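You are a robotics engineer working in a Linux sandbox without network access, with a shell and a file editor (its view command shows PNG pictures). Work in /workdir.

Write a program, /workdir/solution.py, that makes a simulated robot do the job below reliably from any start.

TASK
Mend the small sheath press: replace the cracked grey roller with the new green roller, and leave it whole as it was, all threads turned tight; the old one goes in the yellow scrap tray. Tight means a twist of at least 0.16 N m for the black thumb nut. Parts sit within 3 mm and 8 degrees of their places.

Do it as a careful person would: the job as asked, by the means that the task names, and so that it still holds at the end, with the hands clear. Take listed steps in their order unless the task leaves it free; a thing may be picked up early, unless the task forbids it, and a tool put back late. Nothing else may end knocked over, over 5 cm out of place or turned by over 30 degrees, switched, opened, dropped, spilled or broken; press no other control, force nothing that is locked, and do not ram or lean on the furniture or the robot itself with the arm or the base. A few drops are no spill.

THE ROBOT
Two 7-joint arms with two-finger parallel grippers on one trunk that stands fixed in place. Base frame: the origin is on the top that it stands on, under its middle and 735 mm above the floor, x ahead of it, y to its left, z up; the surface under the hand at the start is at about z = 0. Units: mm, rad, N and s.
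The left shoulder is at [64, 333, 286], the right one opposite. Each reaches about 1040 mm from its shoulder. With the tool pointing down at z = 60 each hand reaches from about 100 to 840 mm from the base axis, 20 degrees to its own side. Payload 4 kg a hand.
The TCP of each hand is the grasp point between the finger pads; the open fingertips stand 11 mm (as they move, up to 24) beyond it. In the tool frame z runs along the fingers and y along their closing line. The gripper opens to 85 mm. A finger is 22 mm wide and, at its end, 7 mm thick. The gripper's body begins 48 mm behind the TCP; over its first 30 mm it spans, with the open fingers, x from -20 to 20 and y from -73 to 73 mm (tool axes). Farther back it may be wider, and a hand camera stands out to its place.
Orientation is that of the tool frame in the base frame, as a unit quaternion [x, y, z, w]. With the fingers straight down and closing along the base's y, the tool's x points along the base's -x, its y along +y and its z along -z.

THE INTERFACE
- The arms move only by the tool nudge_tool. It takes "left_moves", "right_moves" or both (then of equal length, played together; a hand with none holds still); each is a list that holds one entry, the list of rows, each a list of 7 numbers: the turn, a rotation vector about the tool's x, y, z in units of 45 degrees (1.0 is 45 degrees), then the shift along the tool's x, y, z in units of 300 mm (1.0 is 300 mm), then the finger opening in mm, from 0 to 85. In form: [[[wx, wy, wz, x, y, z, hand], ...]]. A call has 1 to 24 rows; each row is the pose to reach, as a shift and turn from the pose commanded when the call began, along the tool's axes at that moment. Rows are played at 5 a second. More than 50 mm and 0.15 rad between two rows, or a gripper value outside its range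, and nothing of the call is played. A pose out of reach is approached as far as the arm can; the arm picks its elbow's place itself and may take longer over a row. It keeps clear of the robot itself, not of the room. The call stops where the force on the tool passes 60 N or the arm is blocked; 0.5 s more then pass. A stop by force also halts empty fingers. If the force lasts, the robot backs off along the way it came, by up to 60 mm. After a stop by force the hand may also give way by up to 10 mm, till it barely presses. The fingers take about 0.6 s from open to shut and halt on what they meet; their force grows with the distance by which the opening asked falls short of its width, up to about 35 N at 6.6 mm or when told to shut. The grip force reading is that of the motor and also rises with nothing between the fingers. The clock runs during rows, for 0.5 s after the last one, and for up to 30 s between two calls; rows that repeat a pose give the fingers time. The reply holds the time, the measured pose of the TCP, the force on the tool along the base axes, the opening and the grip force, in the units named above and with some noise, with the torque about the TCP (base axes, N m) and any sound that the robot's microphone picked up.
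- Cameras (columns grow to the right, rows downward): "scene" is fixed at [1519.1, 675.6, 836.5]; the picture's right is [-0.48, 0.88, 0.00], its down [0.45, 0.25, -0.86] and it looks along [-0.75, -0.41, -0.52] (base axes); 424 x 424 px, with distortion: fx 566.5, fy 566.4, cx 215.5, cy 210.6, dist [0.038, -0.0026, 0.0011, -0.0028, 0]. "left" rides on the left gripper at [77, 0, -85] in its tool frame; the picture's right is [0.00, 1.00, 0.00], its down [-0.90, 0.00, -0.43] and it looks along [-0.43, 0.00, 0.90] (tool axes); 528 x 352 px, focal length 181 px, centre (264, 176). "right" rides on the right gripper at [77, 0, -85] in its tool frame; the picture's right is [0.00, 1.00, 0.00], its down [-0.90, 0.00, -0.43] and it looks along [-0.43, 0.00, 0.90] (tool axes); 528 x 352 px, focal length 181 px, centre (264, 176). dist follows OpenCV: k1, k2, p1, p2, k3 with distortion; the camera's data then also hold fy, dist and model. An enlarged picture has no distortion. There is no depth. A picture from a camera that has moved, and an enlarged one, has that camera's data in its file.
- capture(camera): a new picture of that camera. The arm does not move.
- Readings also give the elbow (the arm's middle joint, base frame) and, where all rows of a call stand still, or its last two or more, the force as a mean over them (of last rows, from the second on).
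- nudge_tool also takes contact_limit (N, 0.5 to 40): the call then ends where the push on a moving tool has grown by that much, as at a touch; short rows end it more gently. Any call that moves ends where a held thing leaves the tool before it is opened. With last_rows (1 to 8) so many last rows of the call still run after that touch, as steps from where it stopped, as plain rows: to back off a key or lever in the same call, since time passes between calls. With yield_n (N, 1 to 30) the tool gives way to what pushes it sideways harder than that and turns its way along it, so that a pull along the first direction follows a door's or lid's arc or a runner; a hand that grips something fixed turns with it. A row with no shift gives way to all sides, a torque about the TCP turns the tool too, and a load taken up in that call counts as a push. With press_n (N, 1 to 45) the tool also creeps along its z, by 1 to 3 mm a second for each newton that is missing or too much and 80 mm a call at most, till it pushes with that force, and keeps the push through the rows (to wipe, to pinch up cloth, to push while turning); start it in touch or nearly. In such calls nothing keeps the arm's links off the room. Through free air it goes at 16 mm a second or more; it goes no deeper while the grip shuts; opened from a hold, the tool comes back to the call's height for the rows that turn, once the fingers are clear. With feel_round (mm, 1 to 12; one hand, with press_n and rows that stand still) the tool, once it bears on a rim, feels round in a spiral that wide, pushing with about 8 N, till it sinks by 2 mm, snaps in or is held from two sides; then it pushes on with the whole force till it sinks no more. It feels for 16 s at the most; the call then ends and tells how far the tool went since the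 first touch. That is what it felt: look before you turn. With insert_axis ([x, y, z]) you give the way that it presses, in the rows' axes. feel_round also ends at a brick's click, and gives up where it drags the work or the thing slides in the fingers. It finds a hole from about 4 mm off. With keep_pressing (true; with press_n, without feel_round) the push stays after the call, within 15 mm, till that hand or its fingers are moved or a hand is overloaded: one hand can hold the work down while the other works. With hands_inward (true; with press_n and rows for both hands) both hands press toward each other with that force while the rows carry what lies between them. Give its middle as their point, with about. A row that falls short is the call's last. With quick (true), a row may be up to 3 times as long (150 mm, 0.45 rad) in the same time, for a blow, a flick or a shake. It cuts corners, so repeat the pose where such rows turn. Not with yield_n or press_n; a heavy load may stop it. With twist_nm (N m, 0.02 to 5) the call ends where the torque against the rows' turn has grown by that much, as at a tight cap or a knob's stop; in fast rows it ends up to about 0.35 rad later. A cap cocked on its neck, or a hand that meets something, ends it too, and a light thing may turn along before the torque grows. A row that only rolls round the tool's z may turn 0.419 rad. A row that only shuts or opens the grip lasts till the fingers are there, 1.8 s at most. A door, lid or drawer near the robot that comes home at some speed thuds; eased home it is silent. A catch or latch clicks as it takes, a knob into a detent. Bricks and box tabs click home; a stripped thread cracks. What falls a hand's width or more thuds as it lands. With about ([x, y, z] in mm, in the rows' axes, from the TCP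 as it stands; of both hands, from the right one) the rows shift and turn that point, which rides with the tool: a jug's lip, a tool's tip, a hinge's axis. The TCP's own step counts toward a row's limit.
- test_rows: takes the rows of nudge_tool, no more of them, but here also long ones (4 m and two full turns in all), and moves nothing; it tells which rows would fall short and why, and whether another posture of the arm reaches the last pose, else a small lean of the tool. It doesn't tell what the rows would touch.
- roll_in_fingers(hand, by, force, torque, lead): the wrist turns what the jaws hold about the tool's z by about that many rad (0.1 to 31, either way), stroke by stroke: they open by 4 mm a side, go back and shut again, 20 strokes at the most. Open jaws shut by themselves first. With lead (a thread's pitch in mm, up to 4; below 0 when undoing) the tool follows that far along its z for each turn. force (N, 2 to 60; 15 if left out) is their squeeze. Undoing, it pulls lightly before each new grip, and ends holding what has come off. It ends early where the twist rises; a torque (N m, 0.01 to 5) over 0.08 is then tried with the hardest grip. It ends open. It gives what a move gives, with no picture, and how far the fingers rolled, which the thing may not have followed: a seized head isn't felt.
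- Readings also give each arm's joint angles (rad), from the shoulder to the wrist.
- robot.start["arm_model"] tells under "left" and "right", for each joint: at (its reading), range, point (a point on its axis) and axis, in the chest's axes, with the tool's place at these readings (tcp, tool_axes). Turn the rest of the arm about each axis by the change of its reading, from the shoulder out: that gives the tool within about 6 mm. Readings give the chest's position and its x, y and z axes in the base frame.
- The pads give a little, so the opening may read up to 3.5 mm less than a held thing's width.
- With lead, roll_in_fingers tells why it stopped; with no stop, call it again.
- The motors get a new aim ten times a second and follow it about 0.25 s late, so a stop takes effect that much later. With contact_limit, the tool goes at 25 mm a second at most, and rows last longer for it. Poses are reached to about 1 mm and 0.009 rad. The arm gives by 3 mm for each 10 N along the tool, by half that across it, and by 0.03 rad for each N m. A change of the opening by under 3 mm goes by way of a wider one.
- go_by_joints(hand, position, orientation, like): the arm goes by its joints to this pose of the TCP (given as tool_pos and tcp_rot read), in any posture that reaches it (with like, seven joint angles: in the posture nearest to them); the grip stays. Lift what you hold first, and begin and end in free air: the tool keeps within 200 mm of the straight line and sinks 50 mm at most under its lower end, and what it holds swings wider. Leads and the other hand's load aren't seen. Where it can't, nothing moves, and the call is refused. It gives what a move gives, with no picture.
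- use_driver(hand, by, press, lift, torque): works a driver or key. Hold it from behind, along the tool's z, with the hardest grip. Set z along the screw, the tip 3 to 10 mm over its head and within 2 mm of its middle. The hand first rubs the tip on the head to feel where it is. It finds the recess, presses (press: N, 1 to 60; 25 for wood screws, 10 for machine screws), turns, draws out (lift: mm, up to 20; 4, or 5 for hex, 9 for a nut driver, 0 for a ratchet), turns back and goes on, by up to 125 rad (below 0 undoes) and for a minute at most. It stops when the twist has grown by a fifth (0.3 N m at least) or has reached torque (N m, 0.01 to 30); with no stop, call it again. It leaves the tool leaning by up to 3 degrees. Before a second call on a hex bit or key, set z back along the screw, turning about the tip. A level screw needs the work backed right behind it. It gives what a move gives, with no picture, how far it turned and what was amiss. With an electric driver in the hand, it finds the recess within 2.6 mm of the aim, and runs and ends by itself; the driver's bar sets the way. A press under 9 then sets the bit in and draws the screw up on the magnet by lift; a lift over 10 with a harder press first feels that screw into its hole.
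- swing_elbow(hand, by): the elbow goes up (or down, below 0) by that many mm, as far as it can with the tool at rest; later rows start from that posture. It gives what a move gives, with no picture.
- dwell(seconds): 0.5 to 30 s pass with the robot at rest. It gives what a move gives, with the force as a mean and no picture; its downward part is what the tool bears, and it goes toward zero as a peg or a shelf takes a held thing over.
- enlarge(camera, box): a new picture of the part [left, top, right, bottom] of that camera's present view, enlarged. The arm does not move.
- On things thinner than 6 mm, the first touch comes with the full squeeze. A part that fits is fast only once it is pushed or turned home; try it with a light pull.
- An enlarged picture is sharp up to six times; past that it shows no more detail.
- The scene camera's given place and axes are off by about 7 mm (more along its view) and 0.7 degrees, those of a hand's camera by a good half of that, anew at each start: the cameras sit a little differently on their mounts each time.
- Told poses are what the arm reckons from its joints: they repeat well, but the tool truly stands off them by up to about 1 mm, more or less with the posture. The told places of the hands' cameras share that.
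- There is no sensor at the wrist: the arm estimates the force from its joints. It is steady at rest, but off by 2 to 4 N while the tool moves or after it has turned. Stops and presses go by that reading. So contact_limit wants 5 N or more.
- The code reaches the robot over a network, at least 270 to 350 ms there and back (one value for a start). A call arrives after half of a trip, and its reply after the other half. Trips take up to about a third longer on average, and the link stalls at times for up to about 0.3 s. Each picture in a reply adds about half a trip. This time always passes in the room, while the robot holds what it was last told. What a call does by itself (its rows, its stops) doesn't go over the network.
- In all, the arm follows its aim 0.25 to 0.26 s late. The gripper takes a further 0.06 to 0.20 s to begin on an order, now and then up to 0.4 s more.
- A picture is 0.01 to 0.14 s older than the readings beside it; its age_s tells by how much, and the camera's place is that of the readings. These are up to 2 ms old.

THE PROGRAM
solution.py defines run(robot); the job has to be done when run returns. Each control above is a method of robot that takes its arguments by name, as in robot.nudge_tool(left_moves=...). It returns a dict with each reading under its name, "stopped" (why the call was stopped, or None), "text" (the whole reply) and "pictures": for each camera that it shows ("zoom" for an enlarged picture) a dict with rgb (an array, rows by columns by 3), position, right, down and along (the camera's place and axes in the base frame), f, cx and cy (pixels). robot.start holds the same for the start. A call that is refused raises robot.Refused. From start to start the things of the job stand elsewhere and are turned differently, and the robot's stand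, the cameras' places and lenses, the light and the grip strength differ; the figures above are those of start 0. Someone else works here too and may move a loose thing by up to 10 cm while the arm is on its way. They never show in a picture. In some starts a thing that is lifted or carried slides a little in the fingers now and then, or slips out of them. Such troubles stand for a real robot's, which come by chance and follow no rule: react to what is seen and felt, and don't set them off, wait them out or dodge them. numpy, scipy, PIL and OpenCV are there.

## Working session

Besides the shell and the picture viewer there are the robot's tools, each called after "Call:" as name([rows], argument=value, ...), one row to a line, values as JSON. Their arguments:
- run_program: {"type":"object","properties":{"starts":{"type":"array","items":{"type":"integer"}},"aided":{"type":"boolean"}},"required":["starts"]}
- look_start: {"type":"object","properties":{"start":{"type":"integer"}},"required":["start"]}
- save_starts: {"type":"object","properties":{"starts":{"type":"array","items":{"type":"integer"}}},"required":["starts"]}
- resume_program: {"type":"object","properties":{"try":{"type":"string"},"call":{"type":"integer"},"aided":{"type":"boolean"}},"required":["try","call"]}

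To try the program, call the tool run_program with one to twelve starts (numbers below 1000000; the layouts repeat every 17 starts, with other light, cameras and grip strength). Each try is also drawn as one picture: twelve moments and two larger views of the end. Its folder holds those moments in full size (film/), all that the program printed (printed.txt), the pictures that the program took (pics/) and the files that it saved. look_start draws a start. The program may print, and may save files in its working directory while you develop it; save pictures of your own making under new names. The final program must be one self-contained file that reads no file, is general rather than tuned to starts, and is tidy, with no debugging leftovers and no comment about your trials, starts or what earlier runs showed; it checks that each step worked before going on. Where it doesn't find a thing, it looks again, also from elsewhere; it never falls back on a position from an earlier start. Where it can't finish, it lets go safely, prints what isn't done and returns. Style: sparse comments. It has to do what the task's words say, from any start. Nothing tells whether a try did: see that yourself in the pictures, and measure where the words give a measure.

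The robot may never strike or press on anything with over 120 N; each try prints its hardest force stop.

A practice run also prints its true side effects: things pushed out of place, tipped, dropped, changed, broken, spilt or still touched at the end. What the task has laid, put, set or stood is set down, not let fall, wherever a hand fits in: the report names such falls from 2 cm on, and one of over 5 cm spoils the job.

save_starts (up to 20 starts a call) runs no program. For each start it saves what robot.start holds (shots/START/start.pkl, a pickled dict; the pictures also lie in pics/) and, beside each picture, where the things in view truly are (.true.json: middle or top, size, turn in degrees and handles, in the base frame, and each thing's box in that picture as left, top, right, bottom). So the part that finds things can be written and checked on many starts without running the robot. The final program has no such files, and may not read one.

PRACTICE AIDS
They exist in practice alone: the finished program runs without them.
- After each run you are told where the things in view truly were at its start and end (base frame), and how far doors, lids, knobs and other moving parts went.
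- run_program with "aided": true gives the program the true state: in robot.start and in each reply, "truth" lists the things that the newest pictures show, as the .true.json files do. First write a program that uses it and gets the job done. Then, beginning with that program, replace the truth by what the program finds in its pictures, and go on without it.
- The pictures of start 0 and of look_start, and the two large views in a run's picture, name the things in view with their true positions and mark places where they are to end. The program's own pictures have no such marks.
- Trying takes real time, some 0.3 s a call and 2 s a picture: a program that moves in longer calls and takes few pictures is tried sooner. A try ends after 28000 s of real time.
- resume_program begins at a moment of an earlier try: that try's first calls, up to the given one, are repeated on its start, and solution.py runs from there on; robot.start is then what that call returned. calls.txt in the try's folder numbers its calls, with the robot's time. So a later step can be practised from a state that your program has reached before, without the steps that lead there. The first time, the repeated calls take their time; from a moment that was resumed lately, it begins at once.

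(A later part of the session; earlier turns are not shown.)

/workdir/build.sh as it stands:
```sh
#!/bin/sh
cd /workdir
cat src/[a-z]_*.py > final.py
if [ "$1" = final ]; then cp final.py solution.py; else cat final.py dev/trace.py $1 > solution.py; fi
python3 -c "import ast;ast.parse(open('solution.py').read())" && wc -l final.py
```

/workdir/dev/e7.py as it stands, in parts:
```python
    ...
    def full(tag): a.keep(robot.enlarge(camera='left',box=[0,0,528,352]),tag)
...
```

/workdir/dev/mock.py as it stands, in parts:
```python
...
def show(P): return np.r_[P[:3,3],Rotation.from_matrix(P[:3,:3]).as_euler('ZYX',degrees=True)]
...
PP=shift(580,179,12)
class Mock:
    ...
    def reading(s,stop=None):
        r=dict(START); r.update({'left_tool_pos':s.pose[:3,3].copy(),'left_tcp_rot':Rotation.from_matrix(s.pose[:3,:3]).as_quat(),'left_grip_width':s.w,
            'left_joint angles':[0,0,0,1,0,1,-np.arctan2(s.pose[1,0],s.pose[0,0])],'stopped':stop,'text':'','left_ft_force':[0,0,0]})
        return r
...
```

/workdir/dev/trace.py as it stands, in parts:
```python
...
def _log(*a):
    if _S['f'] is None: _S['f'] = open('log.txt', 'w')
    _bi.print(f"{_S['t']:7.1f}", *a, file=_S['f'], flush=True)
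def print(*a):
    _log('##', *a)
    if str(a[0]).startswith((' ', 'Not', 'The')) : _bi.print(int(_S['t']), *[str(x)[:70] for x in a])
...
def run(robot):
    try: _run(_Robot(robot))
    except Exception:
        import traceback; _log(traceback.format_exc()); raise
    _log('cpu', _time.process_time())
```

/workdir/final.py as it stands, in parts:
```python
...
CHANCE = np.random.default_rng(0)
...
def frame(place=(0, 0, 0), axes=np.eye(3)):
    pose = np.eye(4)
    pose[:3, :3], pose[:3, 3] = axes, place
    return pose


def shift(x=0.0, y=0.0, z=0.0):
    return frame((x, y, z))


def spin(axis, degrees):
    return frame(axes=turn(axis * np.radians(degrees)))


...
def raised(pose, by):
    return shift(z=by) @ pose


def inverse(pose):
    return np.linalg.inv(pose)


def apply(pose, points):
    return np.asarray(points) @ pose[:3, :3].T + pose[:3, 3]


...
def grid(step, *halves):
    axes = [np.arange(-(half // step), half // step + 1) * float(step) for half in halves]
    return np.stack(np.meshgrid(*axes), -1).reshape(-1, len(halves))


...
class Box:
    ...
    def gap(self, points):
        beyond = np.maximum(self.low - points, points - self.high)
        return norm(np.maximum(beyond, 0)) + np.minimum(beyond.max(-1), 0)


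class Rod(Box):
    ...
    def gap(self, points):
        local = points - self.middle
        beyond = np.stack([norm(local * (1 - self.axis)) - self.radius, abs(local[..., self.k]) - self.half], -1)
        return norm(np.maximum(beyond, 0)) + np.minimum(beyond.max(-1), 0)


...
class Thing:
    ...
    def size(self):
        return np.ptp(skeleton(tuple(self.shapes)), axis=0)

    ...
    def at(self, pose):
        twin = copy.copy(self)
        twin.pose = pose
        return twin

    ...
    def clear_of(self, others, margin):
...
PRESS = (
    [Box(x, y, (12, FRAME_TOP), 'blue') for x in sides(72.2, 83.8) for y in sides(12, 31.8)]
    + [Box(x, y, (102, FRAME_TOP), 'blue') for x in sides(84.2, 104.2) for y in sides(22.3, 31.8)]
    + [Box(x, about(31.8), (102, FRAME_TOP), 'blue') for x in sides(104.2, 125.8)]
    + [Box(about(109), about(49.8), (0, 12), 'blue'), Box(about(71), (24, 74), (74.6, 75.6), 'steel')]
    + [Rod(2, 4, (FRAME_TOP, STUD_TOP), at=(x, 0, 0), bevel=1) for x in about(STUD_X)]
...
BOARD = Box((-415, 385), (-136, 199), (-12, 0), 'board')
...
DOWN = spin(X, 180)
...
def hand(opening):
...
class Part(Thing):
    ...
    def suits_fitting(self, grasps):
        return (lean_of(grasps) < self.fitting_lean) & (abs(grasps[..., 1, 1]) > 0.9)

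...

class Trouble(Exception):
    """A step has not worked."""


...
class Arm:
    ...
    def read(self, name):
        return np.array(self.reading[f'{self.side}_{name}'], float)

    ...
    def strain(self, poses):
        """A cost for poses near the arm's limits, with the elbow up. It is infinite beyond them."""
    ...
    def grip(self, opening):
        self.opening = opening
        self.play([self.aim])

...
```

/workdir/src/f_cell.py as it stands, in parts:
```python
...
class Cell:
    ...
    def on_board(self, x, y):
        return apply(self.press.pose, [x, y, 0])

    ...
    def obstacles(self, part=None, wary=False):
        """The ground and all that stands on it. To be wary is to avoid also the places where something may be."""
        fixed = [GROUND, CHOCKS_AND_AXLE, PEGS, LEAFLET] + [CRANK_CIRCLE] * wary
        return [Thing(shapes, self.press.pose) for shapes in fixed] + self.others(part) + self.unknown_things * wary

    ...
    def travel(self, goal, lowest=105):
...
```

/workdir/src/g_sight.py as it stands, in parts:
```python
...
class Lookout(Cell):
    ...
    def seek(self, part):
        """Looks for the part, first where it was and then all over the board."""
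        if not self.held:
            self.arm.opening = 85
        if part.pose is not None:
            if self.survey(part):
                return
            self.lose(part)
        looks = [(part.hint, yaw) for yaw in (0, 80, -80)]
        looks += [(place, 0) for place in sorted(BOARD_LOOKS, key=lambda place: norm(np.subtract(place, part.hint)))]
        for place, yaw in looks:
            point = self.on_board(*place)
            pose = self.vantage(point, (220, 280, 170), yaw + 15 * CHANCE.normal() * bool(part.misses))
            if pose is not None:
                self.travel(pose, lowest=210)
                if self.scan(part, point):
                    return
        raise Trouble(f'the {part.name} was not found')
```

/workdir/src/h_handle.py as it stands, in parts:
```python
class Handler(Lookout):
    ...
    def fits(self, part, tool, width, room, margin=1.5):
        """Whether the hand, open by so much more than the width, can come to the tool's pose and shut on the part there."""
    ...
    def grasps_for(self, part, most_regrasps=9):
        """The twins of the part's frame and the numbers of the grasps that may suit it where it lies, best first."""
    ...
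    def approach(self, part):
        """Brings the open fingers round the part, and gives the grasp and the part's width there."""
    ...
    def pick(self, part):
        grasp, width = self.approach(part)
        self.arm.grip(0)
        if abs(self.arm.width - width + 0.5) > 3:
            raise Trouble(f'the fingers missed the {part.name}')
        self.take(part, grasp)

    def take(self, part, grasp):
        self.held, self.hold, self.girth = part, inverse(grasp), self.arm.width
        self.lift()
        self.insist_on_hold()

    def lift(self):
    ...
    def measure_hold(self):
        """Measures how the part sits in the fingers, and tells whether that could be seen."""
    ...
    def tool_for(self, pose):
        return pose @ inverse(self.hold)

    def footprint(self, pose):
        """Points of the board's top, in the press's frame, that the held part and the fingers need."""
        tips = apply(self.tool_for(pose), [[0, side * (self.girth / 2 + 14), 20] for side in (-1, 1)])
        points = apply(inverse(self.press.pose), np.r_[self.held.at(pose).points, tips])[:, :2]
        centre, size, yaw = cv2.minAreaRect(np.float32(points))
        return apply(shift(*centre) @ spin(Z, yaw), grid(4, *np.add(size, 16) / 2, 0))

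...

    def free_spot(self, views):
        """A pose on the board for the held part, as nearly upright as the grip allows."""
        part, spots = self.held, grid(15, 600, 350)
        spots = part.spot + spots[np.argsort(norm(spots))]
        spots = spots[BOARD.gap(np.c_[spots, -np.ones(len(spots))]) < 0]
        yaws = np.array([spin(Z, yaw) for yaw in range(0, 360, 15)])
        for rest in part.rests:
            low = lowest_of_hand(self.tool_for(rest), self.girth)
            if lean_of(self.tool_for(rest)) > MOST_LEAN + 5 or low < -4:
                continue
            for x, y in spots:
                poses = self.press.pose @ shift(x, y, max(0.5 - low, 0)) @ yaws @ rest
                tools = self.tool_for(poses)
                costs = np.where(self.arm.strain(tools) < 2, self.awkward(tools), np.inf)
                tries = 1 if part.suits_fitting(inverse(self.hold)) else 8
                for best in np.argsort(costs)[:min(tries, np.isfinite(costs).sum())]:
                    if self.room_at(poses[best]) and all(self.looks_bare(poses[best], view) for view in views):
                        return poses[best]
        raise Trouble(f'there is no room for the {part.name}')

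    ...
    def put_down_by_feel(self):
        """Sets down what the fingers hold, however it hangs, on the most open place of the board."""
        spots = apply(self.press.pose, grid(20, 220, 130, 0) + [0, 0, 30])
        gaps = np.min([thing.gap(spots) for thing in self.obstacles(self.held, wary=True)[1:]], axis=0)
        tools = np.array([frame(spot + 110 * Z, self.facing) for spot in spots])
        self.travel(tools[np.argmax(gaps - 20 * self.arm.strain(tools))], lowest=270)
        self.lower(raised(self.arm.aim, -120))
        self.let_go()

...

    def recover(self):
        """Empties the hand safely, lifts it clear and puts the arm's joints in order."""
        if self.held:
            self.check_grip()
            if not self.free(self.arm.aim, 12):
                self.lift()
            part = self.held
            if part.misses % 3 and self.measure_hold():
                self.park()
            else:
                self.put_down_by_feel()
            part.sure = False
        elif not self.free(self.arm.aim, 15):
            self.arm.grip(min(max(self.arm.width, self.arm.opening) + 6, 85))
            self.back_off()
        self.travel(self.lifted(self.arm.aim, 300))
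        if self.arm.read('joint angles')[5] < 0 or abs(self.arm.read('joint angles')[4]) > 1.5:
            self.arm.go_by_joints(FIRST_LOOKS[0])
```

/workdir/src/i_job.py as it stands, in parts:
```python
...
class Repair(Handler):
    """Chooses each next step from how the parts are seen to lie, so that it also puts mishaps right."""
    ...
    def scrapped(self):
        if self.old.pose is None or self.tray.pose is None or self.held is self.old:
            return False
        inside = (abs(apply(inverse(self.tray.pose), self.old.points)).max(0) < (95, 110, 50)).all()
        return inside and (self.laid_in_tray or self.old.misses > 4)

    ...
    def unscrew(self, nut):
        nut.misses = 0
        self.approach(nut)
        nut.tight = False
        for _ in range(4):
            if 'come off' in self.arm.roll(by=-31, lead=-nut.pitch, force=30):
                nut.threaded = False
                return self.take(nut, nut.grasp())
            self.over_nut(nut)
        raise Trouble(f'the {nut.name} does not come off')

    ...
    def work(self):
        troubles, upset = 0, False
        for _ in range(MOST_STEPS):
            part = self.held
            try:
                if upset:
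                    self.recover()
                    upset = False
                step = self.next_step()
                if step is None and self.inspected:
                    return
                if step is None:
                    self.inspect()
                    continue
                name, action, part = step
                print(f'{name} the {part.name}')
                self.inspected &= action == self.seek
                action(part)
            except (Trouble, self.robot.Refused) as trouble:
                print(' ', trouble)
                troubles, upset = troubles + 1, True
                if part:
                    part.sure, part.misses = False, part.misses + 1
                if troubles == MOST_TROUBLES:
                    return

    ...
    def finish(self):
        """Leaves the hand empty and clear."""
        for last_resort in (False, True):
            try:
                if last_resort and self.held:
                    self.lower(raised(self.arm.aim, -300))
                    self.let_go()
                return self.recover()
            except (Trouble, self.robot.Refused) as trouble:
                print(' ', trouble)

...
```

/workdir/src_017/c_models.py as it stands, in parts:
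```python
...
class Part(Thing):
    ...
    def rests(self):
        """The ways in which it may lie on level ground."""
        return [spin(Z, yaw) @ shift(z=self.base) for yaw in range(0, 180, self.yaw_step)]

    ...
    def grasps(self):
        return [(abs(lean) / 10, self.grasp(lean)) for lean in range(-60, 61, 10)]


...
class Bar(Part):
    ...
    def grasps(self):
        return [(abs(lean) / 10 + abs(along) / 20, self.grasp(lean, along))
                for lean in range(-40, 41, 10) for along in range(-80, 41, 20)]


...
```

```bash
cd /workdir && awk '/RESULT 3/{f=1} f' /tmp/mock1.txt | sed 's/array//g; s/  */ /g' | cut -c1-170 | head -50;  awk '/RESULT 2/{f=1} /RESULT 3/{f=0} f' /tmp/mock1.txt | sed 's/array//g; s/  */ /g' | cut -c1-170 | grep -A12 "DROP far nut" | head -50
```

```text
RESULT 3 True ['far nut', 'grey roller', 'far nut', 'far nut'] 293 11
green [955.8 200.2 32. 155. 0. 0. ] tray [265. 244.9 12. 0. 0. 0. ]
looking for the green roller
looking for the scrap tray
taking off the near nut
 plan_grasp (([ 0. , 0. , 18.5, 0. , 0. , -0. ]), ([465. , 179. , 200.8, 0. , 0. , -0. ])) 0.0
 free_spot (([-185., 150., 8., 0., 0., 0.]), ([395. , 329. , 38.5, 0. , 0. , -0. ])) 0.0
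taking off the far nut
 plan_grasp (([ 0. , 0. , 18.5, 0. , 0. , -0. ]), ([695. , 179. , 200.8, 0. , 0. , -0. ])) 0.0
 free_spot (([-140., 150., 8., 0., 0., 0.]), ([440. , 329. , 38.5, 0. , 0. , -0. ])) 0.0
taking off the top bar
 plan_grasp (([22. , 0. , 20.8, 0. , 0. , -0. ]), ([602. , 179. , 189.8, 0. , 0. , -0. ])) 0.0
 free_spot (([115. , 155. , 4.9, 0. , 0. , 0. ]), ([717. , 334. , 37.7, 0. , 0. , -0. ])) 0.0
taking off the near block
 plan_grasp (([ 0. , 0. , 38.2, 0. , 0. , -0. ]), ([502., 179., 156., 0., 0., -0.])) 0.0
 free_spot (([-95., 150., 0., 0., 0., 0.]), ([485. , 329. , 50.2, 0. , 0. , -0. ])) 0.0
taking off the far block
 plan_grasp (([ 0. , 0. , 38.2, 0. , 0. , -0. ]), ([658., 179., 156., 0., 0., -0.])) 0.0
 free_spot (([-50., 150., 0., 0., 0., 0.]), ([530. , 329. , 50.2, 0. , 0. , -0. ])) 0.0
scrapping the grey roller
 plan_grasp (([ 0., 0., 14., 0., 0., -0.]), ([580., 179., 122., 0., 0., -0.])) 0.1
looking for the grey roller
fitting the green roller
 plan_grasp (([-52. , 0. , 12.1, 0. , -30. , -0. ]), ([908.4, 221.7, 44.1, -26.8, -30. , 3.5])) 0.1
 there is no room for the green roller
 there is no room for the green roller
 there is no room for the green roller
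 DROP green roller [189.2 -12.6 19.9 -54.5 0. 0. ]
 the green roller has slipped out
looking for the green roller
fitting the green roller
 plan_grasp (([ 26.4, 0. , 13.5, 0. , -15. , -0. ]), ([784.5, 144.9, 45.4, -54.5, -15. , -0. ])) 0.3
looking for the green roller
fitting the near block
 plan_grasp (([ 0. , 0. , 38.2, 0. , 0. , -0. ]), ([485. , 329. , 50.2, 0. , 0. , -0. ])) 0.0
looking for the near block
fitting the far block
 plan_grasp (([ 0. , 0. , 38.2, 0. , 0. , -0. ]), ([530. , 329. , 50.2, 0. , 0. , -0. ])) 0.0
looking for the far block
fitting the top bar
 plan_grasp (([22. , 0. , 20.8, 0. , 0. , -0. ]), ([717. , 334. , 37.7, 0. , 0. , -0. ])) 0.0
looking for the top bar
looking for the near block
looking for the far block
fitting the near nut
 plan_grasp (([ 0. , 0. , 18.5, 0. , 0. , -0. ]), ([395. , 329. , 38.5, 0. , 0. , -0. ])) 0.0
looking for the near nut
fitting the far nut
 plan_grasp (([ 0. , 0. , 18.5, 0. , 0. , -0. ]), ([440. , 329. , 38.5, 0. , 0. , -0. ])) 0.0
looking for the far nut
 DROP far nut [162.2 55. 14.6 33.6 90. 0. ]
 the far nut has slipped out
looking for the far nut
taking off the top bar
 plan_grasp (([22. , 0. , 20.8, 0. , 0. , -0. ]), ([602. , 179. , 189.8, 0. , 0. , -0. ])) 0.0
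 free_spot (([115. , 155. , 4.9, 0. , 0. , 0. ]), ([717. , 334. , 37.7, 0. , 0. , -0. ])) 0.0
taking off the near block
 plan_grasp (([ 0. , 0. , 38.2, 0. , 0. , -0. ]), ([502., 179., 156., 0., 0., -0.])) 0.0
 free_spot (([-95., 150., 0., 0., 0., 0.]), ([485. , 329. , 50.2, 0. , 0. , -0. ])) 0.0
taking off the far block
 plan_grasp (([ 0. , 0. , 38.2, 0. , 0. , -0. ]), ([658., 179., 156., 0., 0., -0.])) 0.0
 free_spot (([-50., 150., 0., 0., 0., 0.]), ([530. , 329. , 50.2, 0. , 0. , -0. ])) 0.0
scrapping the grey roller
--
 DROP far nut [-115.1 151.1 14.6 83.3 90. 0. ]
 the far nut has slipped out
looking for the far nut
fitting the far nut
 plan_grasp (([-14.6, 0. , 14.7, -0. , -50. , -0. ]), ([466.6, 344.7, 41.2, 83.3, 40. , -0. ])) 0.0
 free_spot (([-140., 150., 8., -45., 0., 0.]), ([429.7, 339.3, 34.7, -45. , -50. , -0. ])) 0.0
fitting the far nut
 plan_grasp (([ 0. , 0. , 18.5, 0. , 0. , -0. ]), ([440. , 329. , 38.5, 15. , 0. , -0. ])) 0.0
 DROP far nut [ -63.7 122.8 14.6 -139.1 -90. 0. ]
 the far nut has slipped out
looking for the far nut
fitting the far nut
 plan_grasp (([-15.6, 0. , 13.4, -0. , -55. , -0. ]), ([526.4, 310.6, 42.2, 40.9, 35. , -0. ])) 0.0
 free_spot (([-140., 150., 8., -45., 0., 0.]), ([429. , 340. , 33.4, -45. , -55. , -0. ])) 0.0
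fitting the far nut
 plan_grasp (([ 0. , 0. , 18.5, 0. , 0. , -0. ]), ([440. , 329. , 38.5, 35. , 0. , -0. ])) 0.0
looking for the far nut
tightening the near nut
 plan_grasp (([ 0. , 0. , 18.5, 0. , 0. , -0. ]), ([465. , 179. , 199.6, -2.5, 0. , -0. ])) 0.0
looking for the near nut
tightening the far nut
```

```bash
cd /workdir && pkill -f mock.py; python3 - <<'E'
def sub(p,*pairs):
    s=open(p).read()
    for a,b in zip(pairs[::2],pairs[1::2]):
        assert s.count(a)==1,(p,a,s.count(a))
        s=s.replace(a,b)
    open(p,'w').write(s)
open('/workdir/dev/sub.py','w').write('''def sub(p,*pairs):
    p='/workdir/src/'+p if '/' not in p else p
    s=open(p).read()
    for a,b in zip(pairs[::2],pairs[1::2]):
        assert s.count(a)==1,(p,a,s.count(a))
        s=s.replace(a,b)
    open(p,'w').write(s)
''')
sub('src/h_handle.py',
'''        grasp, width = self.approach(part)
        self.arm.grip(0)
        if abs(self.arm.width - width + 0.5) > 3:
            raise Trouble(f'the fingers missed the {part.name}')
        self.take(part, grasp)
''','''        try:
            grasp, width = self.approach(part)
            self.arm.grip(0)
            if abs(self.arm.width - width + 0.5) > 3:
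                raise Trouble(f'the fingers missed the {part.name}')
        except Trouble:
            part.misses += 1
            raise
        part.misses = 0
        self.take(part, grasp)
''',
'''    def recover(self):''','''    def recover(self, attempt):''',
'if part.misses % 3 and self.measure_hold():','if attempt < 3 and self.measure_hold():')
sub('src/g_sight.py','15 * CHANCE.normal() * bool(part.misses)','10 * CHANCE.normal()')
sub('src/i_job.py',
'''        nut.misses = 0
        self.approach(nut)
        nut.tight''','''        self.approach(nut)
        nut.tight''',
'''        nut.misses = 0
        self.approach(nut)
        start''','''        self.approach(nut)
        start''',
'self.old.misses > 4','self.old.misses > 3',
'troubles, upset = 0, False','troubles = upsets = 0',
'''                if upset:
                    self.recover()
                    upset = False''','''                if upsets:
                    self.recover(upsets)
                    upsets = 0''',
'''                troubles, upset = troubles + 1, True
                if part:
                    part.sure, part.misses = False, part.misses + 1''','''                troubles, upsets = troubles + 1, upsets + 1
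                if part:
                    part.sure = False''',
'return self.recover()','return self.recover(1)')
E
cat > /tmp/t.py <<'E'
import sys; sys.argv=['']
exec(open('/workdir/dev/mock.py').read().split("if __name__")[0])
r=Mock(0,0); j=r.job=Repair(r)
j.arm=Arm(r,'left',r.reading()); j.press=Thing(PRESS,PP); j.facing=DOWN[:3,:3]
for p in [*j.nuts,j.bar,*j.blocks]: p.pose=PP@shift(*p.spot)@p.rests[0]
p=j.held=j.new; j.hold=inverse(p.grasp(-30,-45)); j.girth=40
for xy in [(225,20),(210,20),(195,50),(180,80),(180,60)]:
  for yaw in (0,-30,30,-60,60,90):
    pose=PP@shift(*xy)@spin(Z,yaw)@p.rests[0]; part=p.at(pose); tool=j.tool_for(pose)
    loose=j.obstacles(part,True)[1:]
    g=j.grasps_for(part,0)[:8]
    print(xy,yaw,j.arm.strain(tool).round(1),part.clear_of(loose,10),hand(56).at(tool).clear_of(loose,7),BOARD.gap(j.footprint(pose)).max().round(1),[(float(j.arm.strain(pose@t@p.grasps[k]).round(1)),j.fits(part,raised(pose@t@p.grasps[k],1),40,16,7)) for t,k in g[:3]],show(p.grasps[g[0][1]]@DOWN))
E
python3 /tmp/t.py | sed 's/np.False_/F/g; s/np.True_/T/g'
```

```text
(225, 20) 0 0.4 True False 0.0 [(0.1, True), (0.0, True), (0.0, True)] [ -2.4   0.   13.8   0.  -10.   -0. ]
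(225, 20) -30 0.0 True False 0.0 [(0.4, True), (0.0, True), (0.0, True)] [ -2.4   0.   13.8   0.  -10.   -0. ]
(225, 20) 30 0.0 False False 0.0 [(0.0, True), (0.3, True), (0.0, True)] [ -3.6   0.   13.5   0.  -15.   -0. ]
(225, 20) -60 0.0 True True 0.0 [(0.0, True), (0.0, False), (0.5, True)] [ -2.4   0.   13.8   0.  -10.   -0. ]
(225, 20) 60 1.3 False False 0.0 [(0.0, True), (0.0, True), (0.0, True)] [-1.2  0.  13.9  0.  -5.  -0. ]
(225, 20) 90 inf True False 0.0 [(0.2, True), (0.2, True), (0.8, True)] [ 1.2  0.  13.9 -0.   5.  -0. ]
(210, 20) 0 0.6 False False 0.0 [(0.0, True), (0.0, True), (0.0, True)] [ -2.4   0.   13.8   0.  -10.   -0. ]
(210, 20) -30 0.0 True False 0.0 [(0.0, True), (0.1, False), (0.0, True)] [ -2.4   0.   13.8   0.  -10.   -0. ]
(210, 20) 30 0.0 False False 0.0 [(0.0, True), (0.0, True), (0.0, True)] [ -2.4   0.   13.8   0.  -10.   -0. ]
(210, 20) -60 0.0 True True 0.0 [(0.0, False), (0.0, False), (0.7, False)] [-1.2  0.  13.9  0.  -5.  -0. ]
(210, 20) 60 0.0 True False 0.0 [(0.0, False), (0.0, True), (0.0, False)] [-1.2  0.  13.9  0.  -5.  -0. ]
(210, 20) 90 inf True False 0.0 [(0.4, False), (0.4, False), (0.0, False)] [ 1.2  0.  13.9 -0.   5.  -0. ]
(195, 50) 0 0.9 False False 0.0 [(0.0, True), (0.0, True), (0.0, True)] [-1.2  0.  13.9  0.  -5.  -0. ]
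(195, 50) -30 0.0 True False 0.0 [(0.0, False), (0.0, False), (0.0, False)] [-1.2  0.  13.9  0.  -5.  -0. ]
(195, 50) 30 0.0 False False 0.0 [(0.0, True), (0.0, True), (0.0, True)] [-1.2  0.  13.9  0.  -5.  -0. ]
(195, 50) -60 0.0 True True 0.0 [(0.6, False), (0.0, False), (0.0, False)] [-1.2  0.  13.9  0.  -5.  -0. ]
(195, 50) 60 0.0 True False 0.0 [(0.0, False), (0.7, True), (0.0, True)] [-1.2  0.  13.9  0.  -5.  -0. ]
(195, 50) 90 inf False False 0.0 [(0.6, False), (0.6, False), (0.2, False)] [ 0.  0. 14.  0.  0. -0.]
(180, 80) 0 1.3 False False 0.0 [(0.4, True), (0.0, False), (0.0, False)] [ 0.  0. 14.  0.  0. -0.]
(180, 80) -30 0.0 True False 0.0 [(0.4, False), (0.0, False), (0.0, False)] [ 0.  0. 14.  0.  0. -0.]
(180, 80) 30 0.0 False False 0.0 [(0.4, True), (0.0, True), (0.0, True)] [ 0.  0. 14.  0.  0. -0.]
(180, 80) -60 0.0 False False 0.0 [(0.4, False), (0.0, False), (0.0, False)] [ 0.  0. 14.  0.  0. -0.]
(180, 80) 60 0.0 False False 0.0 [(0.4, True), (0.0, True), (0.0, True)] [ 0.  0. 14.  0.  0. -0.]
(180, 80) 90 inf False False 0.0 [(0.4, True), (0.4, True), (0.0, True)] [ 0.  0. 14.  0.  0. -0.]
(180, 60) 0 1.2 False False 0.0 [(0.7, True), (0.0, False), (0.0, False)] [ 0.  0. 14.  0.  0. -0.]
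(180, 60) -30 0.1 True False 0.0 [(0.7, False), (0.0, False), (0.0, False)] [ 0.  0. 14.  0.  0. -0.]
(180, 60) 30 0.0 False False 0.0 [(0.7, True), (0.0, True), (0.0, True)] [ 0.  0. 14.  0.  0. -0.]
(180, 60) -60 0.0 False True 0.0 [(0.7, False), (0.0, False), (0.0, False)] [ 0.  0. 14.  0.  0. -0.]
(180, 60) 60 0.0 False False 0.0 [(0.7, True), (0.0, False), (0.0, True)] [ 0.  0. 14.  0.  0. -0.]
(180, 60) 90 inf False False 0.0 [(0.7, True), (0.7, True), (0.0, False)] [ 0.  0. 14.  0.  0. -0.]
```

```bash
cd /workdir && python3 - <<'E'
exec(open('dev/sub.py').read())
sub('h_handle.py',
'''                tries = 1 if part.suits_fitting(inverse(self.hold)) else 8
                for best in np.argsort(costs)[:min(tries, np.isfinite(costs).sum())]:''','''                for best in np.argsort(costs)[:min(9, np.isfinite(costs).sum())]:''',
'''        spots = spots[BOARD.gap(np.c_[spots, -np.ones(len(spots))]) < 0]
''','''        spots = spots[BOARD.gap(np.c_[spots, np.full(len(spots), -1)]) < 0]
        spots = spots[self.gaps_at(spots, 10) > 10 + part.size.min() / 2]
''',
'''    def free_spot(self, views):''','''    def gaps_at(self, spots, height):
        points = apply(self.press.pose, np.c_[spots, np.full(len(spots), height)])
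        return np.min([thing.gap(points) for thing in self.obstacles(self.held, wary=True)[1:]], axis=0)

    def free_spot(self, views):''',
'''        spots = apply(self.press.pose, grid(20, 220, 130, 0) + [0, 0, 30])
        gaps = np.min([thing.gap(spots) for thing in self.obstacles(self.held, wary=True)[1:]], axis=0)
        tools = np.array([frame(spot + 110 * Z, self.facing) for spot in spots])
        self.travel(tools[np.argmax(gaps - 20 * self.arm.strain(tools))], lowest=270)
''','''        spots = grid(20, 300, 140)
        tools = np.array([frame(self.on_board(*spot) + 140 * Z, self.facing) for spot in spots])
        self.travel(tools[np.argmax(self.gaps_at(spots, 30) - 20 * self.arm.strain(tools))], lowest=270)
''')
E
./build.sh; (timeout 2500 python3 -u dev/mock.py 4 80 0.14 > /tmp/mock1.txt 2>&1 &) ; sleep 45; grep -E "RESULT|!!|^  [a-z]|Error|Not" /tmp/mock1.txt | cut -c1-200 | head -50
```

```text
1609 final.py
RESULT 4 True [] 251 9
  the far nut has slipped out
  the grey roller has slipped out
  the green roller has slipped out
   !! hand collides [ -1.5 104.5  65.3  -2.7   0.  -39. ] ['fixed']
  there is no clear way
  there is no room for the green roller
  there is no room for the green roller
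   !! hand collides [-160.  -100.    42.2   -0.     0.    -0. ] ['fixed']
   !! hand collides [-160.  -100.    46.3   -0.     0.    -0. ] ['fixed']
   !! hand collides [-160.  -100.    50.5   -0.     0.    -0. ] ['fixed']
   !! hand collides [-160.  -100.    54.7   -0.     0.    -0. ] ['fixed']
   !! hand collides [-160.  -100.    58.8   -0.     0.    -0. ] ['fixed']
```

Call:
run_program(starts=[0,2,4,7,8,9,14], aided=true)

```text
start 0: the program crashed; ended at 3 s after 1 calls; force stops 0; side effects: none; picture: runs/018_start0/film.png
truly, at the start (base frame, mm): green roller middle [831.0, 156.0, 32.0], turned 174.0 degrees; brass bearing block middle [658.0, 179.0, 138.0], turned -180.0 degrees; red rubber spring middle [658.0, 180.0, 153.0], turned -180.0 degrees; brass bearing block middle [502.0, 179.0, 138.0], turned -180.0 degrees; red rubber spring middle [502.0, 180.0, 153.0], turned 180.0 degrees; top bar middle [580.0, 179.0, 168.0], turned 180.0 degrees; black thumb nut middle [695.0, 179.0, 182.0], turned -180.0 degrees; black thumb nut middle [465.0, 179.0, 182.0], turned -180.0 degrees; cracked grey roller middle [580.0, 178.0, 108.0], turned -180.0 degrees; mangle scrap top [265.0, 169.0, 16.0], turned -180.0 degrees; sheath press leaflet middle [619.0, -134.0, 133.0], turned 163.0 degrees; yellow scrap tray middle [265.0, 168.0, 27.0], turned -180.0 degrees
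truly, at the end (base frame, mm): green roller middle [831.0, 156.0, 32.0], turned 174.0 degrees; brass bearing block middle [658.0, 179.0, 138.0], turned -180.0 degrees; red rubber spring middle [658.0, 180.0, 153.0], turned -180.0 degrees; brass bearing block middle [502.0, 179.0, 138.0], turned -180.0 degrees; red rubber spring middle [502.0, 180.0, 153.0], turned 180.0 degrees; top bar middle [580.0, 179.0, 168.0], turned 180.0 degrees; black thumb nut middle [695.0, 179.0, 182.0], turned -180.0 degrees; black thumb nut middle [465.0, 179.0, 182.0], turned -180.0 degrees; cracked grey roller middle [580.0, 178.0, 108.0], turned -180.0 degrees; mangle scrap top [265.0, 169.0, 16.0], turned -180.0 degrees; yellow scrap tray middle [265.0, 168.0, 27.0], turned -180.0 degrees
Traceback (most recent call last):
  File "solution.py", line 1684, in run
    try: _run(_Robot(robot))
         ~~~~^^^^^^^^^^^^^^^
  File "solution.py", line 1609, in run
    Repair(robot).run()
    ~~~~~~~~~~~~~~~~~^^
  File "solution.py", line 1597, in run
    self.get_ready([*self.nuts, self.bar, *self.blocks, self.old])
    ~~~~~~~~~~~~~~^^^^^^^^^^^^^^^^^^^^^^^^^^^^^^^^^^^^^^^^^^^^^^^^
  File "solution.py", line 920, in get_ready
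    self.arm.go_by_joints(pose)
    ~~~~~~~~~~~~~~~~~~~~~^^^^^^
  File "solution.py", line 770, in go_by_joints
    self.take_up(self.robot.go_by_joints(hand=self.side, position=pose[:3, 3].tolist(), orientation=orientation, like=POSTURE))
                                                                                                                      ^^^^^^^
NameError: name 'POSTURE' is not defined. Did you mean: 'PICTURE'?

start 2: the program crashed; ended at 3 s after 1 calls; force stops 0; side effects: none; picture: runs/018_start2/film.png
truly, at the start (base frame, mm): green roller middle [953.0, 132.0, 32.0], turned -179.0 degrees; brass bearing block middle [658.0, 178.0, 139.0], turned -180.0 degrees; brass bearing block middle [502.0, 178.0, 139.0], turned 180.0 degrees; red rubber spring middle [502.0, 179.0, 154.0], turned 180.0 degrees; top bar middle [580.0, 179.0, 169.0], turned 180.0 degrees; black thumb nut middle [695.0, 179.0, 182.0], turned -180.0 degrees; black thumb nut middle [465.0, 179.0, 182.0], turned -180.0 degrees; cracked grey roller middle [580.0, 178.0, 108.0], turned -180.0 degrees; mangle scrap top [265.0, 169.0, 16.0], turned -180.0 degrees; small sheath press crank middle [567.0, 178.0, 66.0], turned to 9.1 degrees (shut 0.0, open 360.0); small sheath press middle [580.0, 191.0, 98.0], turned -180.0 degrees; sheath press leaflet middle [741.0, -106.0, 133.0], turned 173.0 degrees; yellow scrap tray middle [265.0, 168.0, 27.0], turned -180.0 degrees; repair work board middle [565.0, 211.0, 17.0], turned -180.0 degrees
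truly, at the end (base frame, mm): green roller middle [953.0, 132.0, 32.0], turned -179.0 degrees; brass bearing block middle [658.0, 178.0, 139.0], turned -180.0 degrees; red rubber spring middle [658.0, 179.0, 154.0], turned -180.0 degrees; brass bearing block middle [502.0, 178.0, 139.0], turned 180.0 degrees; red rubber spring middle [502.0, 179.0, 154.0], turned 180.0 degrees; top bar middle [580.0, 179.0, 169.0], turned 180.0 degrees; black thumb nut middle [695.0, 179.0, 182.0], turned -180.0 degrees; black thumb nut middle [465.0, 179.0, 182.0], turned -180.0 degrees; cracked grey roller middle [580.0, 178.0, 108.0], turned -180.0 degrees; mangle scrap top [265.0, 169.0, 16.0], turned -180.0 degrees; small sheath press crank middle [567.0, 178.0, 66.0], turned to 9.1 degrees (shut 0.0, open 360.0); small sheath press middle [580.0, 191.0, 98.0], turned -180.0 degrees; yellow scrap tray middle [265.0, 168.0, 27.0], turned -180.0 degrees; repair work board middle [565.0, 211.0, 17.0], turned -180.0 degrees
truly, parts that move: small sheath press crank turns from 0 (shut) to 360 (open) degrees: 9.1 at the start, 9.1 to 9.1 on the way, 9.1 at the end
Traceback (most recent call last):
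  File "solution.py", line 1684, in run
    try: _run(_Robot(robot))
         ~~~~^^^^^^^^^^^^^^^
  File "solution.py", line 1609, in run
    Repair(robot).run()
    ~~~~~~~~~~~~~~~~~^^
  File "solution.py", line 1597, in run
    self.get_ready([*self.nuts, self.bar, *self.blocks, self.old])
    ~~~~~~~~~~~~~~^^^^^^^^^^^^^^^^^^^^^^^^^^^^^^^^^^^^^^^^^^^^^^^^
  File "solution.py", line 920, in get_ready
    self.arm.go_by_joints(pose)
    ~~~~~~~~~~~~~~~~~~~~~^^^^^^
  File "solution.py", line 770, in go_by_joints
    self.take_up(self.robot.go_by_joints(hand=self.side, position=pose[:3, 3].tolist(), orientation=orientation, like=POSTURE))
                                                                                                                      ^^^^^^^
NameError: name 'POSTURE' is not defined. Did you mean: 'PICTURE'?

start 4: the program crashed; ended at 3 s after 1 calls; force stops 0; side effects: none; picture: runs/018_start4/film.png
truly, at the start (base frame, mm): green roller middle [928.0, 157.0, 32.0], turned 126.0 degrees; brass bearing block middle [658.0, 179.0, 138.0], turned -180.0 degrees; red rubber spring middle [657.0, 180.0, 153.0], turned -180.0 degrees; brass bearing block middle [502.0, 179.0, 138.0], turned -180.0 degrees; red rubber spring middle [502.0, 180.0, 153.0], turned -180.0 degrees; top bar middle [580.0, 179.0, 168.0], turned 180.0 degrees; black thumb nut middle [695.0, 179.0, 182.0], turned -180.0 degrees; black thumb nut middle [465.0, 179.0, 182.0], turned -180.0 degrees; cracked grey roller middle [580.0, 178.0, 108.0], turned -180.0 degrees; mangle scrap top [265.0, 169.0, 16.0], turned 180.0 degrees; sheath press leaflet middle [696.0, -119.0, 133.0], turned 173.0 degrees; small sheath press crank middle [567.0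, 178.0, 66.0], turned to 16.8 degrees (shut 0.0, open 360.0); small sheath press middle [580.0, 191.0, 98.0], turned -180.0 degrees
truly, at the end (base frame, mm): green roller middle [928.0, 157.0, 32.0], turned 126.0 degrees; brass bearing block middle [658.0, 179.0, 138.0], turned -180.0 degrees; red rubber spring middle [657.0, 180.0, 153.0], turned -180.0 degrees; brass bearing block middle [502.0, 179.0, 138.0], turned -180.0 degrees; red rubber spring middle [502.0, 180.0, 153.0], turned -180.0 degrees; top bar middle [580.0, 179.0, 168.0], turned 180.0 degrees; black thumb nut middle [695.0, 179.0, 182.0], turned -180.0 degrees; black thumb nut middle [465.0, 179.0, 182.0], turned -180.0 degrees; cracked grey roller middle [580.0, 178.0, 108.0], turned -180.0 degrees; mangle scrap top [265.0, 169.0, 16.0], turned 180.0 degrees; small sheath press crank middle [567.0, 178.0, 66.0], turned to 16.8 degrees (shut 0.0, open 360.0); small sheath press middle [580.0, 191.0, 98.0], turned -180.0 degrees
truly, parts that move: small sheath press crank turns from 0 (shut) to 360 (open) degrees: 16.8 at the start, 16.8 to 16.8 on the way, 16.8 at the end
Traceback (most recent call last):
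  File "solution.py", line 1684, in run
    try: _run(_Robot(robot))
         ~~~~^^^^^^^^^^^^^^^
  File "solution.py", line 1609, in run
    Repair(robot).run()
    ~~~~~~~~~~~~~~~~~^^
  File "solution.py", line 1597, in run
    self.get_ready([*self.nuts, self.bar, *self.blocks, self.old])
    ~~~~~~~~~~~~~~^^^^^^^^^^^^^^^^^^^^^^^^^^^^^^^^^^^^^^^^^^^^^^^^
  File "solution.py", line 920, in get_ready
    self.arm.go_by_joints(pose)
    ~~~~~~~~~~~~~~~~~~~~~^^^^^^
  File "solution.py", line 770, in go_by_joints
    self.take_up(self.robot.go_by_joints(hand=self.side, position=pose[:3, 3].tolist(), orientation=orientation, like=POSTURE))
                                                                                                                      ^^^^^^^
NameError: name 'POSTURE' is not defined. Did you mean: 'PICTURE'?

start 7: the program crashed; ended at 3 s after 1 calls; force stops 0; side effects: none; picture: runs/018_start7/film.png
truly, at the start (base frame, mm): green roller middle [797.0, 275.0, 32.0], turned 42.0 degrees; brass bearing block middle [658.0, 179.0, 138.0], turned 180.0 degrees; red rubber spring middle [657.0, 180.0, 153.0], turned 180.0 degrees; brass bearing block middle [502.0, 179.0, 138.0], turned -180.0 degrees; red rubber spring middle [502.0, 180.0, 153.0], turned 180.0 degrees; top bar middle [579.0, 179.0, 168.0], turned 180.0 degrees; black thumb nut middle [695.0, 179.0, 182.0], turned -180.0 degrees; black thumb nut middle [465.0, 179.0, 182.0], turned -180.0 degrees; cracked grey roller middle [580.0, 178.0, 108.0], turned 180.0 degrees; mangle scrap top [265.0, 169.0, 16.0], turned -180.0 degrees; yellow scrap tray middle [265.0, 168.0, 27.0], turned -180.0 degrees
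truly, at the end (base frame, mm): green roller middle [797.0, 275.0, 32.0], turned 42.0 degrees; brass bearing block middle [658.0, 179.0, 138.0], turned 180.0 degrees; red rubber spring middle [657.0, 180.0, 153.0], turned 180.0 degrees; brass bearing block middle [502.0, 179.0, 138.0], turned -180.0 degrees; red rubber spring middle [502.0, 180.0, 153.0], turned 180.0 degrees; top bar middle [579.0, 179.0, 168.0], turned 180.0 degrees; black thumb nut middle [695.0, 179.0, 182.0], turned -180.0 degrees; black thumb nut middle [465.0, 179.0, 182.0], turned -180.0 degrees; cracked grey roller middle [580.0, 178.0, 108.0], turned 180.0 degrees; mangle scrap top [265.0, 169.0, 16.0], turned -180.0 degrees; yellow scrap tray middle [265.0, 168.0, 27.0], turned -180.0 degrees
Traceback (most recent call last):
  File "solution.py", line 1684, in run
    try: _run(_Robot(robot))
         ~~~~^^^^^^^^^^^^^^^
  File "solution.py", line 1609, in run
    Repair(robot).run()
    ~~~~~~~~~~~~~~~~~^^
  File "solution.py", line 1597, in run
    self.get_ready([*self.nuts, self.bar, *self.blocks, self.old])
    ~~~~~~~~~~~~~~^^^^^^^^^^^^^^^^^^^^^^^^^^^^^^^^^^^^^^^^^^^^^^^^
  File "solution.py", line 920, in get_ready
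    self.arm.go_by_joints(pose)
    ~~~~~~~~~~~~~~~~~~~~~^^^^^^
  File "solution.py", line 770, in go_by_joints
    self.take_up(self.robot.go_by_joints(hand=self.side, position=pose[:3, 3].tolist(), orientation=orientation, like=POSTURE))
                                                                                                                      ^^^^^^^
NameError: name 'POSTURE' is not defined. Did you mean: 'PICTURE'?

start 8: the program crashed; ended at 3 s after 1 calls; force stops 0; side effects: none; picture: runs/018_start8/film.png
truly, at the start (base frame, mm): green roller middle [900.0, 227.0, 32.0], turned -143.0 degrees; brass bearing block middle [658.0, 178.0, 138.0], turned 180.0 degrees; red rubber spring middle [658.0, 177.0, 153.0], turned 180.0 degrees; brass bearing block middle [502.0, 178.0, 138.0], turned -180.0 degrees; red rubber spring middle [502.0, 178.0, 153.0], turned 180.0 degrees; top bar middle [580.0, 178.0, 168.0], turned 180.0 degrees; black thumb nut middle [695.0, 179.0, 182.0], turned -180.0 degrees; black thumb nut middle [465.0, 179.0, 182.0], turned -180.0 degrees; cracked grey roller middle [580.0, 179.0, 108.0], turned 180.0 degrees; mangle scrap top [265.0, 169.0, 16.0], turned -180.0 degrees; sheath press leaflet middle [701.0, -100.0, 133.0], turned 176.0 degrees; small sheath press crank middle [567.0, 178.0, 66.0], turned to 0.7 degrees (shut 0.0, open 360.0); small sheath press middle [580.0, 191.0, 98.0], turned -180.0 degrees; yellow scrap tray middle [265.0, 168.0, 27.0], turned -180.0 degrees
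truly, at the end (base frame, mm): green roller middle [900.0, 227.0, 32.0], turned -143.0 degrees; brass bearing block middle [658.0, 178.0, 138.0], turned 180.0 degrees; red rubber spring middle [658.0, 177.0, 153.0], turned 180.0 degrees; brass bearing block middle [502.0, 178.0, 138.0], turned -180.0 degrees; red rubber spring middle [502.0, 178.0, 153.0], turned 180.0 degrees; top bar middle [580.0, 178.0, 168.0], turned 180.0 degrees; black thumb nut middle [695.0, 179.0, 182.0], turned -180.0 degrees; black thumb nut middle [465.0, 179.0, 182.0], turned -180.0 degrees; cracked grey roller middle [580.0, 179.0, 108.0], turned 180.0 degrees; mangle scrap top [265.0, 169.0, 16.0], turned -180.0 degrees; yellow scrap tray middle [265.0, 168.0, 27.0], turned -180.0 degrees; small sheath press crank middle [567.0, 178.0, 66.0], turned to 0.7 degrees (shut 0.0, open 360.0)
truly, parts that move: small sheath press crank turns from 0 (shut) to 360 (open) degrees: 0.7 at the start, 0.7 to 0.7 on the way, 0.7 at the end
Traceback (most recent call last):
  File "solution.py", line 1684, in run
    try: _run(_Robot(robot))
         ~~~~^^^^^^^^^^^^^^^
  File "solution.py", line 1609, in run
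    Repair(robot).run()
    ~~~~~~~~~~~~~~~~~^^
  File "solution.py", line 1597, in run
    self.get_ready([*self.nuts, self.bar, *self.blocks, self.old])
    ~~~~~~~~~~~~~~^^^^^^^^^^^^^^^^^^^^^^^^^^^^^^^^^^^^^^^^^^^^^^^^
  File "solution.py", line 920, in get_ready
    self.arm.go_by_joints(pose)
    ~~~~~~~~~~~~~~~~~~~~~^^^^^^
  File "solution.py", line 770, in go_by_joints
    self.take_up(self.robot.go_by_joints(hand=self.side, position=pose[:3, 3].tolist(), orientation=orientation, like=POSTURE))
                                                                                                                      ^^^^^^^
NameError: name 'POSTURE' is not defined. Did you mean: 'PICTURE'?

start 9: the program crashed; ended at 3 s after 1 calls; force stops 0; side effects: none; picture: runs/018_start9/film.png
truly, at the start (base frame, mm): green roller middle [973.0, 195.0, 31.0], turned 170.0 degrees; brass bearing block middle [658.0, 179.0, 139.0], turned -180.0 degrees; red rubber spring middle [658.0, 179.0, 154.0], turned -180.0 degrees; brass bearing block middle [502.0, 179.0, 139.0], turned -180.0 degrees; red rubber spring middle [502.0, 179.0, 154.0], turned 180.0 degrees; top bar middle [580.0, 179.0, 169.0], turned -180.0 degrees; black thumb nut middle [695.0, 179.0, 182.0], turned -180.0 degrees; black thumb nut middle [465.0, 179.0, 182.0], turned -180.0 degrees; cracked grey roller middle [580.0, 178.0, 108.0], turned -180.0 degrees; mangle scrap top [265.0, 169.0, 16.0], turned -180.0 degrees; yellow scrap tray middle [265.0, 168.0, 27.0], turned -180.0 degrees
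truly, at the end (base frame, mm): green roller middle [973.0, 195.0, 31.0], turned 170.0 degrees; brass bearing block middle [658.0, 179.0, 139.0], turned -180.0 degrees; red rubber spring middle [658.0, 179.0, 154.0], turned -180.0 degrees; brass bearing block middle [502.0, 179.0, 139.0], turned -180.0 degrees; red rubber spring middle [502.0, 179.0, 154.0], turned 180.0 degrees; top bar middle [580.0, 179.0, 169.0], turned -180.0 degrees; black thumb nut middle [695.0, 179.0, 182.0], turned -180.0 degrees; black thumb nut middle [465.0, 179.0, 182.0], turned -180.0 degrees; cracked grey roller middle [580.0, 178.0, 108.0], turned -180.0 degrees; mangle scrap top [265.0, 169.0, 16.0], turned -180.0 degrees; yellow scrap tray middle [265.0, 168.0, 27.0], turned -180.0 degrees
Traceback (most recent call last):
  File "solution.py", line 1684, in run
    try: _run(_Robot(robot))
         ~~~~^^^^^^^^^^^^^^^
  File "solution.py", line 1609, in run
    Repair(robot).run()
    ~~~~~~~~~~~~~~~~~^^
  File "solution.py", line 1597, in run
    self.get_ready([*self.nuts, self.bar, *self.blocks, self.old])
    ~~~~~~~~~~~~~~^^^^^^^^^^^^^^^^^^^^^^^^^^^^^^^^^^^^^^^^^^^^^^^^
  File "solution.py", line 920, in get_ready
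    self.arm.go_by_joints(pose)
    ~~~~~~~~~~~~~~~~~~~~~^^^^^^
  File "solution.py", line 770, in go_by_joints
    self.take_up(self.robot.go_by_joints(hand=self.side, position=pose[:3, 3].tolist(), orientation=orientation, like=POSTURE))
                                                                                                                      ^^^^^^^
NameError: name 'POSTURE' is not defined. Did you mean: 'PICTURE'?

start 14: the program crashed; ended at 3 s after 1 calls; force stops 0; side effects: none; picture: runs/018_start14/film.png
truly, at the start (base frame, mm): green roller middle [945.0, 182.0, 32.0], turned -78.0 degrees; brass bearing block middle [658.0, 179.0, 139.0], turned -180.0 degrees; red rubber spring middle [658.0, 179.0, 154.0], turned 180.0 degrees; brass bearing block middle [502.0, 179.0, 139.0], turned -180.0 degrees; red rubber spring middle [502.0, 179.0, 154.0], turned 180.0 degrees; top bar middle [580.0, 179.0, 169.0], turned -180.0 degrees; black thumb nut middle [695.0, 179.0, 182.0], turned -180.0 degrees; black thumb nut middle [465.0, 179.0, 182.0], turned -180.0 degrees; cracked grey roller middle [580.0, 178.0, 108.0], turned -180.0 degrees; mangle scrap top [265.0, 169.0, 16.0], turned -180.0 degrees; sheath press leaflet middle [607.0, -112.0, 133.0], turned 171.0 degrees; yellow scrap tray middle [265.0, 168.0, 27.0], turned -180.0 degrees
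truly, at the end (base frame, mm): green roller middle [945.0, 182.0, 32.0], turned -78.0 degrees; brass bearing block middle [658.0, 179.0, 139.0], turned -180.0 degrees; red rubber spring middle [658.0, 179.0, 154.0], turned 180.0 degrees; brass bearing block middle [502.0, 179.0, 139.0], turned -180.0 degrees; red rubber spring middle [502.0, 179.0, 154.0], turned 180.0 degrees; top bar middle [580.0, 179.0, 169.0], turned -180.0 degrees; black thumb nut middle [695.0, 179.0, 182.0], turned -180.0 degrees; black thumb nut middle [465.0, 179.0, 182.0], turned -180.0 degrees; cracked grey roller middle [580.0, 178.0, 108.0], turned -180.0 degrees; mangle scrap top [265.0, 169.0, 16.0], turned -180.0 degrees; yellow scrap tray middle [265.0, 168.0, 27.0], turned -180.0 degrees
Traceback (most recent call last):
  File "solution.py", line 1684, in run
    try: _run(_Robot(robot))
         ~~~~^^^^^^^^^^^^^^^
  File "solution.py", line 1609, in run
    Repair(robot).run()
    ~~~~~~~~~~~~~~~~~^^
  File "solution.py", line 1597, in run
    self.get_ready([*self.nuts, self.bar, *self.blocks, self.old])
    ~~~~~~~~~~~~~~^^^^^^^^^^^^^^^^^^^^^^^^^^^^^^^^^^^^^^^^^^^^^^^^
  File "solution.py", line 920, in get_ready
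    self.arm.go_by_joints(pose)
    ~~~~~~~~~~~~~~~~~~~~~^^^^^^
  File "solution.py", line 770, in go_by_joints
    self.take_up(self.robot.go_by_joints(hand=self.side, position=pose[:3, 3].tolist(), orientation=orientation, like=POSTURE))
                                                                                                                      ^^^^^^^
NameError: name 'POSTURE' is not defined. Did you mean: 'PICTURE'?
```

```bash
cd /workdir && cat > dev/lint.py <<'E'
import ast,builtins,sys
src=open('/workdir/final.py').read(); t=ast.parse(src)
defined=set(dir(builtins)); used={}; attrs=set(); sets=set()
for n in ast.walk(t):
    if isinstance(n,(ast.FunctionDef,ast.ClassDef)): defined.add(n.name); sets.add(n.name)
    elif isinstance(n,ast.arg): defined.add(n.arg)
    elif isinstance(n,ast.alias): defined.add(n.asname or n.name)
    elif isinstance(n,ast.ExceptHandler) and n.name: defined.add(n.name)
    elif isinstance(n,ast.Name):
        if isinstance(n.ctx,ast.Load): used.setdefault(n.id,n.lineno)
        else: defined.add(n.id); sets.add(n.id)
    elif isinstance(n,ast.Attribute):
        (attrs if isinstance(n.ctx,ast.Load) else sets).add(n.attr)
for k,l in used.items():
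    if k not in defined: print('UNDEFINED',k,l)
for n in ast.walk(t):
    if isinstance(n,ast.Attribute) and isinstance(n.value,ast.Name) and n.value.id in('self','part','nut','view','arm','block','trial') and n.attr not in sets: print('UNKNOWN ATTR',n.attr,n.lineno)
un=[k for k in sets if k not in used and k not in attrs and k not in('_','run','__init__')]
if un: print('unused',un)
E
sed -i 's#^python3 -c.*#python3 dev/lint.py; python3 -c "import ast;ast.parse(open('"'"'solution.py'"'"').read())" \&\& wc -l final.py#' build.sh
python3 - <<'E'
exec(open('dev/sub.py').read())
sub('e_arm.py','class Trouble(Exception):','POSTURE = [0.5, 0.3, 0.5, 1.3, -0.2, 1.5, 0]\n\n\nclass Trouble(Exception):')
sub('/workdir/dev/trace.py',"_log(traceback.format_exc()); raise","_log(traceback.format_exc()); _bi.print('CRASH', traceback.format_exc()[-150:])")
E
./build.sh; head -8 src/e_arm.py; tail -3 src/d_vision.py; grep -E "RESULT|!!|^  [a-z]|Error|Not" /tmp/mock1.txt | cut -c1-150 | uniq -w 30 | head -70; awk '/RESULT 4/{f=1} /RESULT 5/{f=0} f' /tmp/mock1.txt | sed 's/array//g; s/  */ /g' | cut -c1-170 | grep -A12 "DROP green" | head -30
```

```text
1612 final.py

POSTURE = [0.5, 0.3, 0.5, 1.3, -0.2, 1.5, 0]


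class Trouble(Exception):
    """A step has not worked."""


        if any(mount_slack):
            View.mount = View.mount @ mount_change

RESULT 4 True [] 251 9
  the far nut has slipped out
  the grey roller has slipped out
  the green roller has slipped out
   !! hand collides [ -1.5 104.5  65.3  -2.7   0.  -39. ] ['fixed']
  there is no clear way
  there is no room for the green roller
   !! hand collides [-160.  -100.    42.2   -0.     0.    -0. ] ['fixed']
  the top bar has slipped out
  the top bar cannot be gripped where it lies
Not done: the top bar is not in its place; the near nut is not in its place; the far nut is not in its place; the near nut is not tight; the far nut i
RESULT 5 False ['far nut', 'grey roller', 'green roller', 'top bar'] 245 48
  the near nut has slipped out
  the near block has slipped out
RESULT 6 True ['near nut', 'near block', 'near spring'] 308 19
  the far nut has slipped out
  the green roller has slipped out
RESULT 7 True ['far nut', 'green roller'] 259 13
RESULT 8 True [] 249 10
  the near nut has slipped out
  the near block has slipped out
  the near block cannot be gripped where it lies
 DROP green roller [-2. 92.6 19.9 -2.7 0. 0. ]
 the green roller has slipped out
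looking for the green roller
fitting the green roller
 plan_grasp (([ 0., 0., 19., 0., 0., -0.]), ([578.5, 283.5, 46.7, -2.7, 0. , -39. ])) 23.9
 !! hand collides [ -1.5 104.5 65.3 -2.7 0. -39. ] ['fixed']
 there is no clear way
 there is no room for the green roller
 there is no room for the green roller
 !! hand collides [-160. -100. 42.2 -0. 0. -0. ] ['fixed']
 !! hand collides [-160. -100. 46.3 -0. 0. -0. ] ['fixed']
 !! hand collides [-160. -100. 50.5 -0. 0. -0. ] ['fixed']
 !! hand collides [-160. -100. 54.7 -0. 0. -0. ] ['fixed']
```

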